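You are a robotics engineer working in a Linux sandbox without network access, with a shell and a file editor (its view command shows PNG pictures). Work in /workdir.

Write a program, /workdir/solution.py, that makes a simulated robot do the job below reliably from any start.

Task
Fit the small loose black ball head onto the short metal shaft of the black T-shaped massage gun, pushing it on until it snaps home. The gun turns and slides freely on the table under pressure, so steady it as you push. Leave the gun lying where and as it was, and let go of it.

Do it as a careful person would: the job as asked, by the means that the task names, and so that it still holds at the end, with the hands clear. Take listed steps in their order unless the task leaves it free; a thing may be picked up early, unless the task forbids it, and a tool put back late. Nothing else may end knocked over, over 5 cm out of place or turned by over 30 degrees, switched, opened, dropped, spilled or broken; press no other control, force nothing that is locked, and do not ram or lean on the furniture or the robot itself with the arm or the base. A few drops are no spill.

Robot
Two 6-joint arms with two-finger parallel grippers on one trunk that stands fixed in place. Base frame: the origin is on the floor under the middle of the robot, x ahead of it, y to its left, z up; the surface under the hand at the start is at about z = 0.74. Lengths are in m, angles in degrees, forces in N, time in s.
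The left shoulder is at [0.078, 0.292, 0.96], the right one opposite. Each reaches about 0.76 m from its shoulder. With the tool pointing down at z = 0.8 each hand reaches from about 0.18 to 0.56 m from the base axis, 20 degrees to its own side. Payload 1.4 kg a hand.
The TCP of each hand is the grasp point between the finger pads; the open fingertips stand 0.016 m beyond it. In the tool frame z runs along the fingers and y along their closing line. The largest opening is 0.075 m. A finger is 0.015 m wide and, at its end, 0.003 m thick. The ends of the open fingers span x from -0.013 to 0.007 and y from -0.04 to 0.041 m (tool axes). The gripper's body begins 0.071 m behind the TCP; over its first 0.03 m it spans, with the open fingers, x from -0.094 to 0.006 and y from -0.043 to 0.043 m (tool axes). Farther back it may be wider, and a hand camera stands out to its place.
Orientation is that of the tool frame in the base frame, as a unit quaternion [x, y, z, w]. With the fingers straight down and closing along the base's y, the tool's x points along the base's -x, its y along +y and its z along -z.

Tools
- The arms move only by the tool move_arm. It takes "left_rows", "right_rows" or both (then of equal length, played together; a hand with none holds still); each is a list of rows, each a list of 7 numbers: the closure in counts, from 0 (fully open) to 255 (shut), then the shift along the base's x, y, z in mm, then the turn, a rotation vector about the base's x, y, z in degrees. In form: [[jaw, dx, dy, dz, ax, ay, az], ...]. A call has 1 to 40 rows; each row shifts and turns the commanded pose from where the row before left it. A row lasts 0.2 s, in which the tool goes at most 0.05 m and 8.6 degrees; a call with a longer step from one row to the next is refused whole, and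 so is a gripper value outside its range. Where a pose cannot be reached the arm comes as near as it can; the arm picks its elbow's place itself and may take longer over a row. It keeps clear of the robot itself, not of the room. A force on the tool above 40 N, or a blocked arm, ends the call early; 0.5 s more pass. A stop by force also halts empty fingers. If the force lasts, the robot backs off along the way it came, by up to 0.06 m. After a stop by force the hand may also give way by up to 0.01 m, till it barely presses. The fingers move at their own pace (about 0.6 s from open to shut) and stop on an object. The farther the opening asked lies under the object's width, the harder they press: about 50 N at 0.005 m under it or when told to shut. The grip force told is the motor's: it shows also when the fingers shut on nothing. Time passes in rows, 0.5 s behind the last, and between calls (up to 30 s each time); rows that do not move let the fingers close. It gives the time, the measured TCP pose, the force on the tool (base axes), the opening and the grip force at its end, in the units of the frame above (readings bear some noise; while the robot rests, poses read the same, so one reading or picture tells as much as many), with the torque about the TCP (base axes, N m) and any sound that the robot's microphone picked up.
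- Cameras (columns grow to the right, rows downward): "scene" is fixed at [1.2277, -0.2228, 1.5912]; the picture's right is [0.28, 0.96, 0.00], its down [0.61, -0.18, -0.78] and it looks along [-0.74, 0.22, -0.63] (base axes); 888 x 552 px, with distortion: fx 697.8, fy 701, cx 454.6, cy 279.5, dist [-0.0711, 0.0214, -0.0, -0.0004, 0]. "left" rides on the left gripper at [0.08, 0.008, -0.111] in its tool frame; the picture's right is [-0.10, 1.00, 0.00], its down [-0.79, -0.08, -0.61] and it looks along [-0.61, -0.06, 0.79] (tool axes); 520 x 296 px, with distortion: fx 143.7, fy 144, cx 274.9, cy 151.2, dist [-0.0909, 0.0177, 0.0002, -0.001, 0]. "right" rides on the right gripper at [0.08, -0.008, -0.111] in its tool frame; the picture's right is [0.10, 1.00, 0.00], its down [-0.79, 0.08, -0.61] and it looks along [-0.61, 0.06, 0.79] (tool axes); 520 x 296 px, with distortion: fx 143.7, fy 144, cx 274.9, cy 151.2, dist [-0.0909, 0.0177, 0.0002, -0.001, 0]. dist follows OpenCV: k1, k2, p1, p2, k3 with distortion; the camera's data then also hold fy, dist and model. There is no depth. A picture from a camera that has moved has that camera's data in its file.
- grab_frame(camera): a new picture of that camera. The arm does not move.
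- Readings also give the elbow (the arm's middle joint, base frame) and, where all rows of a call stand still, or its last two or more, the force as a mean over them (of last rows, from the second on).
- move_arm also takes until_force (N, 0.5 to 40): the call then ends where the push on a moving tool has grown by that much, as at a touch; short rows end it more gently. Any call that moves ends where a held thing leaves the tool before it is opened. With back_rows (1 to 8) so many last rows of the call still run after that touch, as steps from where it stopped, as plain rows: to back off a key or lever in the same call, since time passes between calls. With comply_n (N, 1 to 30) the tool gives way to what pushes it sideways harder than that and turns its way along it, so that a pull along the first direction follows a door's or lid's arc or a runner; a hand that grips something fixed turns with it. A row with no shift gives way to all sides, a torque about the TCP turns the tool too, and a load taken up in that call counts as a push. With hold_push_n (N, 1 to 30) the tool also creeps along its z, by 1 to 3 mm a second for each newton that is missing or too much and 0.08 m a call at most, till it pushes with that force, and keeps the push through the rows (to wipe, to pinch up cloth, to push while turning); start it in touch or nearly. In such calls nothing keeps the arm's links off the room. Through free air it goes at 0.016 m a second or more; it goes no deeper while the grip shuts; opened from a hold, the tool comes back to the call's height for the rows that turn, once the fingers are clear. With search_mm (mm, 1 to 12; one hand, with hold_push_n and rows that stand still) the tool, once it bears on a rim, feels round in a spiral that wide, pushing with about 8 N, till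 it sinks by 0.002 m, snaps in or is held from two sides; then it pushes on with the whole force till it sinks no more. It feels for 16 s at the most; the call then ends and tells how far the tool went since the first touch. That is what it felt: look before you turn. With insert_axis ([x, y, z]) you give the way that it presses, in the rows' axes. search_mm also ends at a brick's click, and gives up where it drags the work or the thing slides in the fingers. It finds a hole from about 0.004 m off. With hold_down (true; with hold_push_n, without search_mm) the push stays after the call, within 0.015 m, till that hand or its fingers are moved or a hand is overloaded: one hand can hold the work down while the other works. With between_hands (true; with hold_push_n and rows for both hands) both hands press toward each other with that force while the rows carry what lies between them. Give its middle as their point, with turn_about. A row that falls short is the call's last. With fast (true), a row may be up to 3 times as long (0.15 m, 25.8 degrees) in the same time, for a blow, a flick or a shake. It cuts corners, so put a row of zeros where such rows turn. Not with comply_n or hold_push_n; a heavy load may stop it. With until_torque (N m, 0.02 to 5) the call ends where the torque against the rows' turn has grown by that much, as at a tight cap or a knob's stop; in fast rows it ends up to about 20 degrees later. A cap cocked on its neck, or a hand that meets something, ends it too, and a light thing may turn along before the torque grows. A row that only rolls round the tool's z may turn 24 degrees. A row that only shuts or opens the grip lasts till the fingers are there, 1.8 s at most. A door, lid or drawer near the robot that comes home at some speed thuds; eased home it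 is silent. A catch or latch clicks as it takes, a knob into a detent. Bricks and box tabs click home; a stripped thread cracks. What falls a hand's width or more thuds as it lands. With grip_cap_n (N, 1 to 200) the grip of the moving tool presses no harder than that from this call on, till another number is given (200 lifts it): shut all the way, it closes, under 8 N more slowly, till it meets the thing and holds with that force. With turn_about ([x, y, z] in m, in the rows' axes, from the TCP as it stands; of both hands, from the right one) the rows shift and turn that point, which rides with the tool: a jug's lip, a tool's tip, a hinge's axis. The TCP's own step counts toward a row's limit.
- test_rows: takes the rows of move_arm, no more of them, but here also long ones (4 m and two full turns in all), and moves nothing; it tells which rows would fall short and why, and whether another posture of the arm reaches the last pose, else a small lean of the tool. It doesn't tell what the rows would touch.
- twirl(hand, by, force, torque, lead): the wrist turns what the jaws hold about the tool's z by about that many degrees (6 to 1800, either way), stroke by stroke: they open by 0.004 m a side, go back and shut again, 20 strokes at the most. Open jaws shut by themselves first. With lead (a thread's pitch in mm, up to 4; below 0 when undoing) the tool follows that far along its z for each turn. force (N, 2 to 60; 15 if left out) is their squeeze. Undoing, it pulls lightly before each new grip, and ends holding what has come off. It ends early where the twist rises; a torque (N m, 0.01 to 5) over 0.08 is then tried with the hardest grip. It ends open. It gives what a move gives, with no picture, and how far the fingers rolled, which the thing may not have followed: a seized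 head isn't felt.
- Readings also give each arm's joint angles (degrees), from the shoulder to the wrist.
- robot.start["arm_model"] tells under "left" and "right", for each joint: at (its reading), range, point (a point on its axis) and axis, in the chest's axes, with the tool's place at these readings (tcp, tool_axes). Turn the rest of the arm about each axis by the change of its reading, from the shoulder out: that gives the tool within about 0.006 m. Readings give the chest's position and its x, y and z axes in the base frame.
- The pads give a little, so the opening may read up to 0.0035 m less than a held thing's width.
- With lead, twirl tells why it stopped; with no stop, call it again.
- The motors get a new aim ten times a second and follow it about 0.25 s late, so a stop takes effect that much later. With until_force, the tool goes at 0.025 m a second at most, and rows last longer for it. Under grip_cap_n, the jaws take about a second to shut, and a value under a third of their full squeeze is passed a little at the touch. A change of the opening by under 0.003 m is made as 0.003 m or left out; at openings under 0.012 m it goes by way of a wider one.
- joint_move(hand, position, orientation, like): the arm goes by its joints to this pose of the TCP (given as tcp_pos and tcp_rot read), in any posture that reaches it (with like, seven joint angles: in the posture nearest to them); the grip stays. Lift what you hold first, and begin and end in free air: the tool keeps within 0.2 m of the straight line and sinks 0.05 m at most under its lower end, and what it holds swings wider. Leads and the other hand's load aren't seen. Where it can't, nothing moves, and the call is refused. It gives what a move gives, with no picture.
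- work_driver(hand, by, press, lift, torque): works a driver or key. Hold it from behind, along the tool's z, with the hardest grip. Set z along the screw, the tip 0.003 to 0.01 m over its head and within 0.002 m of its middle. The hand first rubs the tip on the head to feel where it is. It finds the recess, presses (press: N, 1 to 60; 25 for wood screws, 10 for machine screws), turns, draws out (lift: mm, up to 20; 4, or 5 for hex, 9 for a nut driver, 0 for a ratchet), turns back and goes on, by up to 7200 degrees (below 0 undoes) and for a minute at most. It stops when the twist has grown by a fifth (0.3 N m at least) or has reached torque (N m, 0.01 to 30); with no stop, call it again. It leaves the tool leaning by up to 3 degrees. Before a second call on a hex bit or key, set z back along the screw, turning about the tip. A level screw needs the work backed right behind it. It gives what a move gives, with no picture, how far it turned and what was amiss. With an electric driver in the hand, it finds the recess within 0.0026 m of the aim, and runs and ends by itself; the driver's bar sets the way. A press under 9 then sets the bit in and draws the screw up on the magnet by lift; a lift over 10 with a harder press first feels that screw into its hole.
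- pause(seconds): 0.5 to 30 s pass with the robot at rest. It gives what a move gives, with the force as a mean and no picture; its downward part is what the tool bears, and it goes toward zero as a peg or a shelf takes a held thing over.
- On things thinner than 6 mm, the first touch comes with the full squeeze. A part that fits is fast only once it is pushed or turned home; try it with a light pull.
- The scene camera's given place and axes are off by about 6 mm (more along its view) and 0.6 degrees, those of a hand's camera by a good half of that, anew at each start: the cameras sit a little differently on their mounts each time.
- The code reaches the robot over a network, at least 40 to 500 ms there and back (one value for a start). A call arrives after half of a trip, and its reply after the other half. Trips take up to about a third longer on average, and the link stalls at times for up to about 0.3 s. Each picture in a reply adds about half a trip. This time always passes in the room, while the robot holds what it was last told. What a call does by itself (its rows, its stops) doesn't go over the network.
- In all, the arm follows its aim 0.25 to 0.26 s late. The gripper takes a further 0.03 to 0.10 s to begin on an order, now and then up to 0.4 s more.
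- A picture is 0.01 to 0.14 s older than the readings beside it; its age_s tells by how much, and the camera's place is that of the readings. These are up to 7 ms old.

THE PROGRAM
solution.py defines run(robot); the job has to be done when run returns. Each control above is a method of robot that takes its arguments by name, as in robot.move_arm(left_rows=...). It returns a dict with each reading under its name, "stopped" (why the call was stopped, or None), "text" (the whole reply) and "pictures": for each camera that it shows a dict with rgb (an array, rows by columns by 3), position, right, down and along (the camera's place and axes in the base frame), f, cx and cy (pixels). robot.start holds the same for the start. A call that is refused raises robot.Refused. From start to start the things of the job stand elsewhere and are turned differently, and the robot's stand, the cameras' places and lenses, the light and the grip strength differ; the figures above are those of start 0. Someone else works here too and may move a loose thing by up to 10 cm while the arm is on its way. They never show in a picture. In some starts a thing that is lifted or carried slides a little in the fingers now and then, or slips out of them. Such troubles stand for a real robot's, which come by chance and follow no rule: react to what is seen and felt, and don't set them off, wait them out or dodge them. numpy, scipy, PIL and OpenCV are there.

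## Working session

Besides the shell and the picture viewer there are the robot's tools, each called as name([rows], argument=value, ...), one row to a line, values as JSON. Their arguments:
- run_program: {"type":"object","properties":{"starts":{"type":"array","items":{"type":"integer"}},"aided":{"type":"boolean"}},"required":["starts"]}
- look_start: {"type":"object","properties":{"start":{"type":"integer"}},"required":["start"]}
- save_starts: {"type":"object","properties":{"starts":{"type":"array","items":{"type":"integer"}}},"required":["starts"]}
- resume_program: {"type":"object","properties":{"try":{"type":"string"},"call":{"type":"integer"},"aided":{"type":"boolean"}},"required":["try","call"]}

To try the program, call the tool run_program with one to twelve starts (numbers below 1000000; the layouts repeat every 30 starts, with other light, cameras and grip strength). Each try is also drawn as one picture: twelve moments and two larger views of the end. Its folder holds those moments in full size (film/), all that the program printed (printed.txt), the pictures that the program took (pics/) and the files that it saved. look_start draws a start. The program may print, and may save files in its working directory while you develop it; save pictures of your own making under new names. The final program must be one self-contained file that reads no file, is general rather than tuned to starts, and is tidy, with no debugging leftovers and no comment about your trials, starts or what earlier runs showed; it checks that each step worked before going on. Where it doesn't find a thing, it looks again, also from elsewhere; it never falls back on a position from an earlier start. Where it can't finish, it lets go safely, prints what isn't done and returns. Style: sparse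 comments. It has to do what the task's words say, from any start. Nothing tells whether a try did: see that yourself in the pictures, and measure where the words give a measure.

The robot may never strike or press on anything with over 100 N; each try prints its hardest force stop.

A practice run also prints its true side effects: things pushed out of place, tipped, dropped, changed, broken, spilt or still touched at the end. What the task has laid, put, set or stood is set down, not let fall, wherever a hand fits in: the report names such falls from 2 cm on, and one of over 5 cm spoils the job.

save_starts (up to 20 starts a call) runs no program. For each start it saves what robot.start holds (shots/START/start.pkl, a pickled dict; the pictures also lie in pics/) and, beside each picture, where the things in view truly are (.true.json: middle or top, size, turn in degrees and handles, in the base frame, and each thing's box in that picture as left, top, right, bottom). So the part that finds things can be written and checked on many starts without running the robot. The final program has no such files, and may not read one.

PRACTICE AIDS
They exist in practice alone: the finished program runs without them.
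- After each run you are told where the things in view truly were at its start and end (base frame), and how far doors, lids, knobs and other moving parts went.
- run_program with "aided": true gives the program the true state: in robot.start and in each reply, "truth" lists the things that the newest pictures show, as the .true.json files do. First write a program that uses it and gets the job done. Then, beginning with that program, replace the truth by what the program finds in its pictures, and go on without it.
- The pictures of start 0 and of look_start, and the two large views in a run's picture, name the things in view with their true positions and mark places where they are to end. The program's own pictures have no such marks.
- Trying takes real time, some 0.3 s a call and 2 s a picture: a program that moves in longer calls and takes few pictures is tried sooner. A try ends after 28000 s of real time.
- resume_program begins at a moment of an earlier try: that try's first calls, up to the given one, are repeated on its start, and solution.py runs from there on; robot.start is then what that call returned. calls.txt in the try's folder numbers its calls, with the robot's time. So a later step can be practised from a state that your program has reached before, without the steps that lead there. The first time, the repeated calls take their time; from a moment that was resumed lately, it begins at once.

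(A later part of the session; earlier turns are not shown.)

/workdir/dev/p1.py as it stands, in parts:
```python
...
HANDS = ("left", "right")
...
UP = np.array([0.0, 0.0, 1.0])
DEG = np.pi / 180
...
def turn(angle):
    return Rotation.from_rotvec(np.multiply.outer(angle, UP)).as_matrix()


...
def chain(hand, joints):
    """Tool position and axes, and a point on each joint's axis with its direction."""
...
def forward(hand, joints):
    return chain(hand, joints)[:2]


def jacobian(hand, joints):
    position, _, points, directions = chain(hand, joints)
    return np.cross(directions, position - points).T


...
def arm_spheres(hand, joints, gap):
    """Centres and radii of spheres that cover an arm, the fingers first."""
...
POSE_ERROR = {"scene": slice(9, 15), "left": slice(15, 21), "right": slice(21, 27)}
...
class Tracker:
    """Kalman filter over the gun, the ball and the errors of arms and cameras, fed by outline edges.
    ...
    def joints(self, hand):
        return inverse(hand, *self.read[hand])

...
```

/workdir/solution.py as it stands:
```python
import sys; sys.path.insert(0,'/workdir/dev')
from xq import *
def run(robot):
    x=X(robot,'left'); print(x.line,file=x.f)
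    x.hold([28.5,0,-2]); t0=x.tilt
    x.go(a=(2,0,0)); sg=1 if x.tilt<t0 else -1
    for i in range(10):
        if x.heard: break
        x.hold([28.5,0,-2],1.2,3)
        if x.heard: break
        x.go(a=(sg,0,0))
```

```bash
cd /workdir; cat runs/037*/log.txt
```

```text
[28.7  0.6 -1. ] t5/1 yaw-140.0 z[0.744, 0.777] F[-5.1  4.   1.5] 
[-0.2 -0.5 -0.8] [ 0.  0.  0.] [28.7  0.6 -1. ] t5/1 yaw-140.0 z[0.744, 0.777] F[-2.7  3.2  1.2] 
[-0.2 -0.5 -0.8] [ 0.  0.  0.] [28.7  0.6 -1. ] t5/1 yaw-140.0 z[0.743, 0.777] F[-3.4  4.8  1.2] 
[-0.2 -0.5 -0.8] [ 0.  0.  0.] [29.6 -1.2 -1. ] t5/1 yaw-140.0 z[0.743, 0.777] F[ 0.4  0.8  0.6] 
[-0.9  1.  -0.8] [ 0.  0.  0.] [29.6 -1.2 -1. ] t5/1 yaw-140.0 z[0.743, 0.776] F[ 0.6  0.6  1.4] 
[-0.9  1.  -0.8] [ 0.  0.  0.] [28.7  0.6 -3. ] t5/1 yaw-140.0 z[0.741, 0.775] F[ 0.8 -0.4 -0.1] 
[-0.2 -0.5  0.8] [ 0.  0.  0.] [28.7  0.6 -3. ] t5/1 yaw-140.0 z[0.741, 0.775] F[ 1.2  0.   0.8] 
[ 0.  0.  0.] [ 2.  0.  0.] [27.8  0.1 -2. ] t4/1 yaw-139.0 z[0.743, 0.776] F[-5.6  8.4  2.5] 
[ 0.  0.  0.] [ 1.  0.  0.] [ 28.7   0.6   0. ] t3/1 yaw-139.0 z[0.745, 0.777] F[-1.   3.5  3.1] snap
```

```bash
cd /workdir; cat > dev/t9.py <<'E'
import sys,pickle,glob,os,numpy as np
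os.environ['OMP_NUM_THREADS']='1'
exec(open('/workdir/dev/p1.py').read())
_fit=Tracker.fit
def fit(s,*a):
    r=_fit(s,*a); s.fits=getattr(s,'fits',[])+[r]; return r
Tracker.fit=fit
out=[]
for d in [d for p in sys.argv[2:] for d in sorted(glob.glob(f'runs/{p}/events.pkl'))]:
    st,EV=pickle.load(open(d,'rb')); k=Tracker(st)
    for name,a,T,n,g in EV:
        if n>75: break
        if name=='follow' and n==0 or not hasattr(k,name): continue
        if name in('see','follow'): k.gripped=set(g)
        k.fits=[]; getattr(k,name)(*a)
        l=([f[3] for f in k.fits if f[0] is k.state]+[{}])[0]
        if name=='see' and a[0] in HANDS and l.get('gun',(0,))[0]>.4:
            h=a[0]; out.append((d[5:-11],h,n,k.joints(h),k.state[POSE_ERROR[h]].copy(),np.sqrt(np.diag(k.cov))[POSE_ERROR[h]],h==k.carrier,'gun' in g and h!=k.carrier))
pickle.dump(out,open(sys.argv[1],'wb'))
E
(python3 dev/t9.py /tmp/e1.pkl '036*' & python3 dev/t9.py /tmp/e2.pkl '035*' '030*' '031_start1' '031_start18' '031_start0' ; wait)
cat > dev/t10.py <<'E'
import sys,pickle,numpy as np
exec(open('/workdir/dev/p1.py').read())
np.set_printoptions(precision=1,suppress=True,linewidth=250,sign=' ',floatmode='fixed')
D=pickle.load(open('/tmp/e1.pkl','rb'))+pickle.load(open('/tmp/e2.pkl','rb'))
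last={}
for r,h,n,q,e,sd,c,g in sorted(D,key=lambda x:x[:3]):
    if g: continue
    if (r,h) in last and abs(q-last[r,h]).max()<.35: continue
    last[r,h]=q; A=turn(q[0]); print(r[2:],h[0],f'{n:2d}',(q/DEG).round().astype(int),'rot',e[3:]@A/DEG,'pos',e[:3]@A*1000,'sd',sd[3:]/DEG)
E
python3 dev/t10.py
```

```text
0_start15 l  0 [-20  19  78  69   0 -20] rot [ 1.9 -1.1  0.4] pos [ 1.0  0.4  0.5] sd [ 0.5  0.5  0.5]
0_start15 l 12 [-52  18 110  29  10  93] rot [ 3.9 -1.9  0.7] pos [-2.2  0.9  1.5] sd [ 0.4  0.9  1.4]
0_start15 l 21 [-42  21 128   9   7 103] rot [ 2.0 -0.7  0.4] pos [-0.5  3.0  2.5] sd [ 0.3  0.3  0.4]
0_start15 r  0 [ 44  16  71  79   0  43] rot [-2.5  2.5  0.8] pos [-0.9 -4.8 -2.2] sd [ 0.4  0.8  0.5]
0_start15 r 30 [ 34  66  37  61  30  92] rot [-1.7  1.6  0.9] pos [-1.3 -3.1 -6.9] sd [ 0.5  0.5  0.5]
1_start0 l  0 [-24   4  81  81   0 -24] rot [ 0.4  0.9 -2.9] pos [-2.1  0.4 -1.6] sd [ 0.3  0.6  0.5]
1_start0 l 31 [ -9  48  62  29  13 -22] rot [ 1.8  1.8 -2.7] pos [-4.3 -3.8 -0.4] sd [ 0.4  0.8  0.5]
1_start0 r  0 [ 37  27  67  72   0  37] rot [-3.2  0.3  0.9] pos [ 0.4 -0.7 -1.5] sd [ 0.5  0.8  0.5]
1_start0 r 23 [ 34  70  23  43  40 -64] rot [-2.8  0.8 -0.4] pos [-0.1 -5.5 -7.8] sd [ 0.3  0.3  0.5]
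1_start1 l  0 [-17  26  69  72   0 -17] rot [ 0.1 -0.8 -0.1] pos [-0.9 -1.0  0.9] sd [ 0.3  0.4  0.6]
1_start1 l 30 [-28  27  94  27 -25  41] rot [ 0.6 -0.5  0.3] pos [ 0.3  0.8 -0.5] sd [ 0.3  0.3  0.5]
1_start1 r  0 [ 21  20  76  70   0  21] rot [ 0.3 -1.9 -1.2] pos [ 0.2 -0.3  0.6] sd [ 0.4  0.5  0.5]
1_start1 r  2 [  12   30  103   32   30   91] rot [-0.1 -1.2 -0.9] pos [-0.5 -2.3  2.1] sd [ 0.4  0.4  0.5]
1_start1 r 39 [ 15  47  75  45  30  88] rot [ 0.2 -1.1 -1.1] pos [-0.3 -2.8  1.1] sd [ 0.4  0.4  0.5]
1_start18 l  0 [-18  17  81  69   0 -18] rot [-0.8 -4.5  3.8] pos [ 0.5  1.3  1.6] sd [ 0.5  0.5  0.5]
1_start18 l 24 [-21  23 118 -18  -8   7] rot [-4.4 -3.3 -1.3] pos [-2.1  0.8 12.6] sd [ 0.6  0.5  1.1]
1_start18 l 31 [-24  30 102   3  -5   6] rot [-3.8 -3.6  3.0] pos [-1.5 -2.5 11.3] sd [ 0.5  0.3  0.4]
1_start18 r 16 [33 66 29 34 19 -5] rot [ 0.0 -1.1 -0.2] pos [ 3.0  0.3  3.7] sd [ 0.3  0.3  0.4]
5_start0 l  0 [-24   4  81  81   0 -24] rot [ 0.4  0.9 -2.9] pos [-2.1  0.4 -1.6] sd [ 0.3  0.6  0.5]
5_start0 l 22 [-20  54  47  63  -2  43] rot [ 1.6  0.8 -3.5] pos [-0.8 -0.7  0.2] sd [ 0.4  0.7  0.4]
5_start0 r  0 [ 37  27  67  72   0  37] rot [-3.2  0.3  0.9] pos [ 0.4 -0.7 -1.5] sd [ 0.5  0.8  0.5]
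5_start0 r  2 [ 40  47  71  48 -30 -89] rot [ 2.4  6.1  1.1] pos [ 4.8 -5.9  4.0] sd [ 0.2  0.6  0.5]
5_start0 r 41 [ 68  55  58  50 -30 -97] rot [-1.7  2.4  0.6] pos [-0.7 -4.2  1.9] sd [ 0.8  0.6  0.4]
5_start0 r 67 [ 62  32  93  38 -27 -93] rot [-2.6  1.8  0.4] pos [-1.5  0.2  1.1] sd [ 0.3  0.4  0.4]
5_start15 l  0 [-20  19  78  69   0 -20] rot [ 1.9 -1.1  0.4] pos [ 1.0  0.4  0.5] sd [ 0.5  0.5  0.5]
5_start15 l 23 [-53  18 110  29  10  93] rot [ 2.1 -0.9  0.5] pos [-0.8  1.4  2.1] sd [ 0.6  0.4  0.4]
5_start15 l 61 [-51   9  99  51   8  95] rot [ 2.2 -0.4  0.5] pos [ 0.6 -0.4  0.3] sd [ 0.6  0.5  0.4]
5_start15 r  0 [ 44  16  71  79   0  43] rot [-2.5  2.5  0.8] pos [-0.9 -4.8 -2.2] sd [ 0.4  0.8  0.5]
5_start15 r  2 [ 20  35  92  38  30  89] rot [-2.7  2.1  1.1] pos [ 0.5 -0.5 -5.6] sd [ 0.4  0.5  0.5]
5_start15 r 32 [ 25  52  64  49  31  90] rot [-1.6  2.0  1.0] pos [ 0.4 -2.4 -6.9] sd [ 0.5  0.5  0.5]
5_start8 l  0 [-20  20  77  69   0 -20] rot [-1.9  0.1  4.6] pos [ 1.3  2.9  5.4] sd [ 0.6  0.4  0.6]
5_start8 l 20 [-17  38  83   4 -10   2] rot [-3.7  1.0  1.6] pos [-1.0  4.8  0.9] sd [ 0.3  0.3  0.5]
5_start8 r  2 [ 18  45  76  47  29  87] rot [-3.2  3.2  1.7] pos [-0.1 -0.5 -8.5] sd [ 0.3  0.3  0.5]
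5_start8 r 37 [  16   66   38   56   31  100] rot [-3.4  2.6  1.7] pos [ -3.0  -1.6 -12.8] sd [ 0.4  0.5  0.5]
6_start32 l  0 [-1 -6 90 82  0 -1] rot [-0.2 -0.7 -1.1] pos [-0.8 -0.8  1.7] sd [ 0.4  1.1  0.5]
6_start32 l 14 [-32  22 106  43  17  47] rot [-0.3  1.2 -1.2] pos [ 0.5  4.6  1.2] sd [ 0.4  1.2  0.5]
6_start32 r  0 [ 52  33  58  75   0  52] rot [-0.8  2.5 -0.6] pos [-1.0 -3.5 -0.4] sd [ 0.3  0.5  0.5]
6_start32 r 27 [  30   75   21   63   30  102] rot [-1.0  2.5  0.5] pos [-1.7 -7.3 -1.3] sd [ 0.7  0.8  0.5]
6_start35 l  0 [-12  16  82  68   0 -12] rot [-0.9  0.0  0.1] pos [-0.2 -0.2  3.0] sd [ 0.3  0.5  0.6]
6_start35 l  2 [-35  68  31  64 -29 -96] rot [-1.0  0.3 -0.2] pos [ 0.6  2.8  1.5] sd [ 0.3  0.5  0.5]
6_start35 l 30 [  5  51  67  68 -24 -51] rot [-1.2 -0.8  0.1] pos [ 2.3  2.2  1.0] sd [ 0.8  0.5  0.5]
6_start35 r  0 [ 31  16  67  83   0  31] rot [ 1.4  2.6  0.3] pos [-3.5 -0.8 -0.1] sd [ 0.4  0.6  0.5]
6_start35 r 18 [ 43  63  31  66   7  75] rot [ 2.0  4.7  0.8] pos [ -3.3 -10.1  -3.5] sd [ 0.5  0.7  0.5]
6_start35 r 63 [ 45  42  51  65   6  78] rot [ 2.0  3.4  1.0] pos [-4.9 -6.5 -5.8] sd [ 0.4  0.5  0.4]
6_start36 l  0 [-28  10  74  82  -1 -28] rot [-0.4 -0.1  1.6] pos [ 0.2  1.0  1.0] sd [ 0.7  0.9  1.9]
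6_start36 l 19 [ -4  48  68  56 -29 -75] rot [ 0.5 -1.0  1.2] pos [-0.5  0.3  3.9] sd [ 0.8  0.7  0.5]
6_start36 r  0 [ 42  12  76  78   1  42] rot [-2.6 -0.3 -0.7] pos [ 2.4  0.9 -0.2] sd [ 0.6  0.8  1.3]
6_start36 r 29 [  26   48   74   39   30  100] rot [-2.1  0.6 -0.8] pos [-1.3 -3.2 -3.3] sd [ 0.5  0.5  0.5]
6_start38 l  0 [-18  16  82  68   0 -18] rot [-2.1 -0.1  3.8] pos [ 1.1  0.3  4.5] sd [ 0.6  0.4  0.5]
6_start38 l 18 [-17  38  83   4 -10   2] rot [-3.1  1.6  1.0] pos [-1.1  3.9  2.3] sd [ 0.3  0.2  0.5]
6_start38 r  2 [ 17  45  74  48  30  86] rot [-3.3  3.2  2.0] pos [-0.2 -1.8 -8.5] sd [ 0.3  0.3  0.5]
6_start38 r 33 [ 16  66  36  58  29  99] rot [-4.1  3.2  1.8] pos [ -3.4  -1.8 -11.5] sd [ 0.4  0.6  0.5]
6_start39 l  0 [-19  17  76  73   0 -19] rot [ 0.8  1.2 -0.6] pos [ 5.0  2.7  1.9] sd [ 0.5  0.7  0.5]
6_start39 l 22 [-15  59  36  72 -20  95] rot [ 0.0  1.2 -1.3] pos [-0.4  4.5  0.6] sd [ 0.4  0.4  0.4]
6_start39 r  0 [ 24  25  69  71   0  24] rot [ 2.4  3.5 -1.6] pos [ 2.4 -4.8 -1.1] sd [ 0.4  0.4  0.5]
6_start39 r  2 [ 17  46  74  48  30  87] rot [ 2.0  3.9 -1.5] pos [ 5.3 -5.4  2.0] sd [ 0.3  0.4  0.4]
6_start39 r 31 [  23   57   54   48   29  103] rot [ 1.6  4.4 -1.8] pos [  2.4 -10.2  -0.3] sd [ 0.6  0.5  0.5]
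6_start41 l  0 [-13   9  82  76   0 -13] rot [ 0.2  1.0 -4.5] pos [ 1.2  0.8  2.2] sd [ 0.3  0.5  0.6]
6_start41 l 25 [ 13  58  52  71 -26 -60] rot [-0.3 -0.6 -3.9] pos [ 1.2 -4.9  4.9] sd [ 0.8  0.4  0.5]
6_start41 r  0 [ 46  21  74  70   0  46] rot [-0.3 -0.0  0.6] pos [-0.7  0.9  0.5] sd [ 0.4  1.1  0.5]
6_start41 r 17 [53 55 47 34 -1 -9] rot [-0.2  0.6  1.0] pos [-3.0 -6.0 -2.4] sd [ 0.4  0.4  0.5]
```

```bash
cd /workdir; cat > dev/t11.py <<'E'
import sys,pickle,numpy as np
exec(open('/workdir/dev/p1.py').read())
from scipy.optimize import minimize
np.set_printoptions(precision=2,suppress=True,linewidth=250,sign=' ',floatmode='fixed')
D=sum((pickle.load(open(f,'rb')) for f in sys.argv[1:]),[])
last={}; G={}
for r,h,n,q,e,sd,c,g in sorted(D,key=lambda x:x[:3]):
    if g or (r,h,n) in(('035_start0','right',2),('031_start18','left',24),('030_start15','left',12)): continue
    if (r,h) in last and abs(q-last[r,h]).max()<.3: G[r][-1][2]=(G[r][-1][2]+e)/2 if n-G[r][-1][4]<8 else G[r][-1][2]; continue
    last[r,h]=q; G.setdefault(r,[]).append([h,q,e,sd,n])
def J6(h,q): return np.vstack([jacobian(h,q),chain(h,q)[3].T])
def build(L):
    y=np.concatenate([l[2] for l in L]); n=len(L); A=np.zeros((6*n,12)); B=np.zeros((6*n,6*n)); C=np.zeros((6*n,3)); M=np.zeros((6*n,4)); 
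    for i,(h,q,e,sd,_) in enumerate(L):
        J=J6(h,q); s=slice(6*i,6*i+6); k=6*(h=='right'); A[s,k:k+6]=J; B[s,s]=J; p=forward(h,q)[0]-[.45,.05,0]
        C[6*i,0]=C[6*i+1,1]=1; C[s,2]=[-p[1],p[0],0,0,0,1]
        cen,rad=arm_spheres(h,q,.07); P=chain(h,q)[2]; Dr=chain(h,q)[3]; com=cen[20]
        for j,jj in enumerate((1,2,3,4)): M[s,j]=J[:,jj]*np.cross(com-P[jj],-UP)@Dr[jj] if False else J[:,jj]*(np.cross(com-P[jj],-UP)@Dr[jj])
    return y,A,B,C,M,np.concatenate([np.r_[.001,.001,.001,l[3][3:]*.8] for l in L])
S=[build(L) for L in G.values()]
def cov(x,s):
    y,A,B,C,M,sd=s; v=np.exp(x[:12])*DEG
    return (A*np.tile(v[:6],2)**2)@A.T+(B*np.tile(v[6:],len(y)//6)**2)@B.T+(C*np.array([.003,.003,.5*DEG])**2)@C.T+np.diag(sd**2)
def nll(x):
    t=0
    for s in S:
        K=cov(x,s); r=s[0]-s[4]@x[12:]*DEG; t+=r@np.linalg.solve(K,r)+np.linalg.slogdet(K)[1]
    return t/2
r=minimize(nll,np.r_[np.zeros(6),-np.ones(6),np.zeros(4)],method='L-BFGS-B'); x=r.x
print(r.fun,'offset sd',np.exp(x[:6]),'play sd',np.exp(x[6:12]),'flex deg/m',x[12:])
R=[]
for s in S:
    K=cov(x,s); y=s[0]-s[4]@x[12:]*DEG
    for i in range(1,len(y)//6):
        a=slice(0,6*i); b=slice(6*i,6*i+6)
        if abs(s[1][a].any(0)&s[1][b].any(0)).any(): R.append(np.r_[y[b]-K[b,a]@np.linalg.solve(K[a,a],y[a]),s[0][b]]*np.tile([1000]*3+[1/DEG]*3,2))
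print(np.sqrt(np.mean(np.square(R),0)),len(R))
E
python3 dev/t11.py /tmp/e1.pkl /tmp/e2.pkl
```

```text
-1505.9394399730097 offset sd [ 0.80  0.32  0.00  1.64  1.68  1.37] play sd [ 0.30  0.16  0.00  0.22  0.45  0.62] flex deg/m [ 0.25 -0.80  8.87 10.51]
[ 2.66  3.38  1.96  0.71  1.29  0.52  2.55  4.53  5.05  2.19  2.19  1.48] 34
```

```bash
cd /workdir; ls; ls dev; cat dev/build.sh; cat dev/shim.py
```

```text
dev
log.txt
pics
runs
shots
solution.py
start0
__pycache__
balls.png
build.sh
crop.py
ex1.py
fing.py
fitgun.py
guns.png
kin.py
kin0.py
logs.py
ls.py
m0.png
m1.png
m2.png
m3.png
old_p1.py
old_p2.py
old_p3.py
overlay.py
p1.py
p2.py
p3.py
plan0.py
plot.py
replay.py
sheet.py
shim.py
sol.py
sub.py
sum.py
t1.py
t10.py
t11.py
t2.py
t3.py
t4.py
t5.py
t6.py
t7.py
t8.py
t9.py
trk0.pkl
trk1.pkl
trk10.pkl
trk11.pkl
trk12.pkl
trk13.pkl
trk14.pkl
trk15.pkl
trk16.pkl
trk17.pkl
trk18.pkl
trk19.pkl
trk2.pkl
trk20.pkl
trk21.pkl
trk22.pkl
trk23.pkl
trk24.pkl
trk25.pkl
trk26.pkl
trk27.pkl
trk28.pkl
trk29.pkl
trk3.pkl
trk4.pkl
trk5.pkl
trk6.pkl
trk7.pkl
trk8.pkl
trk9.pkl
v.png
vis0.py
xp.py
xq.py
cd /workdir; cat dev/p1.py dev/p2.py dev/p3.py > dev/sol.py
if [ "$1" = final ]; then cp dev/sol.py solution.py; else printf "import sys; sys.path.insert(0,'/workdir/dev')\nfrom shim import run\n" > solution.py; fi
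import sys,pickle,time,traceback,os,copy,numpy as np
import sol
from sol import *
np.set_printoptions(precision=1,suppress=True,linewidth=250,sign=' ')
LOG=open('log.txt','w',buffering=1); EV=[]; GUNS=[]; S={'n':0,'clock':0,'truth':{},'depth':0}
def log(*a): print(*a,file=LOG)
def desc(R):
    hd=(np.degrees(np.arctan2(-R[0,1],R[1,1]))+180)%360
    return f'{hd:.0f}/{np.degrees(np.arcsin(-R[2,0])):.0f}/{np.degrees(np.arcsin(R[2,1])):.0f}'
def truth_of(T):
    g,b=T.get('massage gun'),T.get('ball head')
    if not g or not b: return None
    G=turn(g['yaw']*DEG); t=np.array(g['centre'])+G@[.046,.047,.001]
    return t,G,np.array(b['centre']),b['tilt'],g['tilt']
def line(k,T):
    t=truth_of(T); o=f'est{k.ball_on_gun()*1000}'
    if t:
        f=k.frame('gun'); o+=f' true{(t[2]-t[0])@t[1]*1000} tilt{t[3]}/{t[4]} dg{(f[0]-t[0])*1000}{np.degrees(rotvec(f[1]@t[1].T))[2]:.1f} db{(k.frame("ball")[0]-t[2])*1000}'
    return o
class Proxy:
    Refused=Exception
    def __init__(s,r): s.r=r; s.start=r.start; s.Refused=r.Refused; s.note(r.start)
    def note(s,r):
        for t in r.get('truth') or []: S['truth'][t['name']]=t
        S['clock']=r.get('clock',S['clock'])
    def __getattr__(s,n):
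        def f(**k):
            r=getattr(s.r,n)(**k); S['n']+=1; s.note(r)
            if n=='grab_frame' and r.get('heard'): log('      grab !!',r['heard'])
            t=S['truth'].get('massage gun')
            if t and n!='grab_frame': GUNS.append((S['n'],*t['centre'][:2],t['yaw'],t['foot_top_z'][1]))
            if n!='grab_frame':
                ex={a:v for a,v in r.items() if not a.startswith(('left_tcp','right_tcp','chest')) and not a.endswith(('_force','mean force','_torque','_gap','joint angles','_elbow',"tool's z of")) and a not in('text','clock','truth','pictures') and 'stops so far' not in a and v}
                hs=[h for h in HANDS if h+'_rows' in k or k.get('hand')==h]; t=truth_of(S['truth'])
                log(f"  {S['n']:3d} {S['clock']:5.1f} {n[:4]}",*[f"{h[0]}{len(k.get(h+'_rows',[]))} p{np.array(r[h+'_tcp_pos'])*1000} F{np.array(r.get(h+'_mean force',r[h+'_wrist_force']))} g{r[h+'_finger_gap']*1000:.1f}" for h in hs],f'true{(t[2]-t[0])@t[1]*1000} t{t[3]}' if t else '',('!!',ex) if ex else '')
            return r
        return f
def record(name):
    f=getattr(Tracker,name)
    def g(s,*a):
        top=S['depth']==0; S['depth']+=1
        try: r=f(s,*a)
        finally: S['depth']-=1
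        if top:
            if name=='follow': a=({k:v for k,v in a[0].items() if k not in('pictures','text')},)
            EV.append((name,a,dict(S['truth']),S['n'],set(s.gripped)))
            if name=='touch_table': log('   !! touch',a[0])
            if name=='see':
                l=([f[2:] for f in S.pop('fits',[]) if f[0] is s.state]+[(0,{})])[0]; log(f"L {S['n']:3d} {a[0][:5]:5s} {r['gun'][0]}{r['ball'][0]} c{l[0]:.0f}",' '.join(f'{t[0]}{v[0]*100:.0f}/{v[1]*100:.0f}' for t,v in l[1].items()),line(s,S['truth']))
        return r
    setattr(Tracker,name,g)
for n in('follow','see','calibrate','take_ball','seat_ball','lose_ball','settle_gun','loosen','reset','carry_gun','touch_table'): record(n)
_fit=Tracker.fit
def fit(s,*a):
    r=_fit(s,*a); S.setdefault('fits',[]).append(r); return r
Tracker.fit=fit
def announce(name):
    f=getattr(Job,name)
    def g(s,*a,**k):
        log('#',name,*[np.round(np.array(x)*1000,1) if isinstance(x,(list,np.ndarray)) and np.ndim(x)==1 and not isinstance(x[0],str) else x for x in a if not callable(x) and not isinstance(x,(dict,tuple)) and not (isinstance(x,list) and isinstance(x[0],tuple)) and np.ndim(x)<2])
        try: return f(s,*a,**k)
        except Trouble as e: log('## trouble in',name,e); raise
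    setattr(Job,name,g)
for n in 'fetch_ball hold_gun fit_ball release_ball release_gun leave_gun bring_ball press locate close_in put_ball_back back_off slide_gun give_up step_aside clear_hands'.split():
    if hasattr(Job,n): announce(n)
_plan=Planner.plan
def plan(s,*a,**k):
    t0=time.time(); p=_plan(s,*a,**k); log(f"# plan {p['cost']:.2f} carrier {p['carrier']} hold {p['hold'][0][:2]*1000} {desc(p['hold'][1])} fit {desc(p['fit'])} pick {desc(p['pick'])} {'slide'+str(np.r_[(p['place'][0]+p['place'][1]@GUN_MIDDLE-s.tracker.state[:3])[:2]*1000,rotvec(p['place'][1]@s.tracker.frame('gun')[1].T)[2]/DEG].round().astype(int)) if p['place'] else ''} {time.time()-t0:.1f}s"); return p
Planner.plan=plan
def run(robot):
    try: sol.run(Proxy(robot))
    except Exception: traceback.print_exc(file=LOG); print(traceback.format_exc()[-400:])
    finally:
        b=S['truth'].get('ball head'); log('GUNS',GUNS); b and log('BALLZ',b['foot_top_z'])
        log('END',S['n'],S['clock'],truth_of(S['truth']) and ((lambda t:((t[2]-t[0])@t[1]*1000,t[3]))(truth_of(S['truth']))))
        pickle.dump((robot.start,EV),open('events.pkl','wb'))
```

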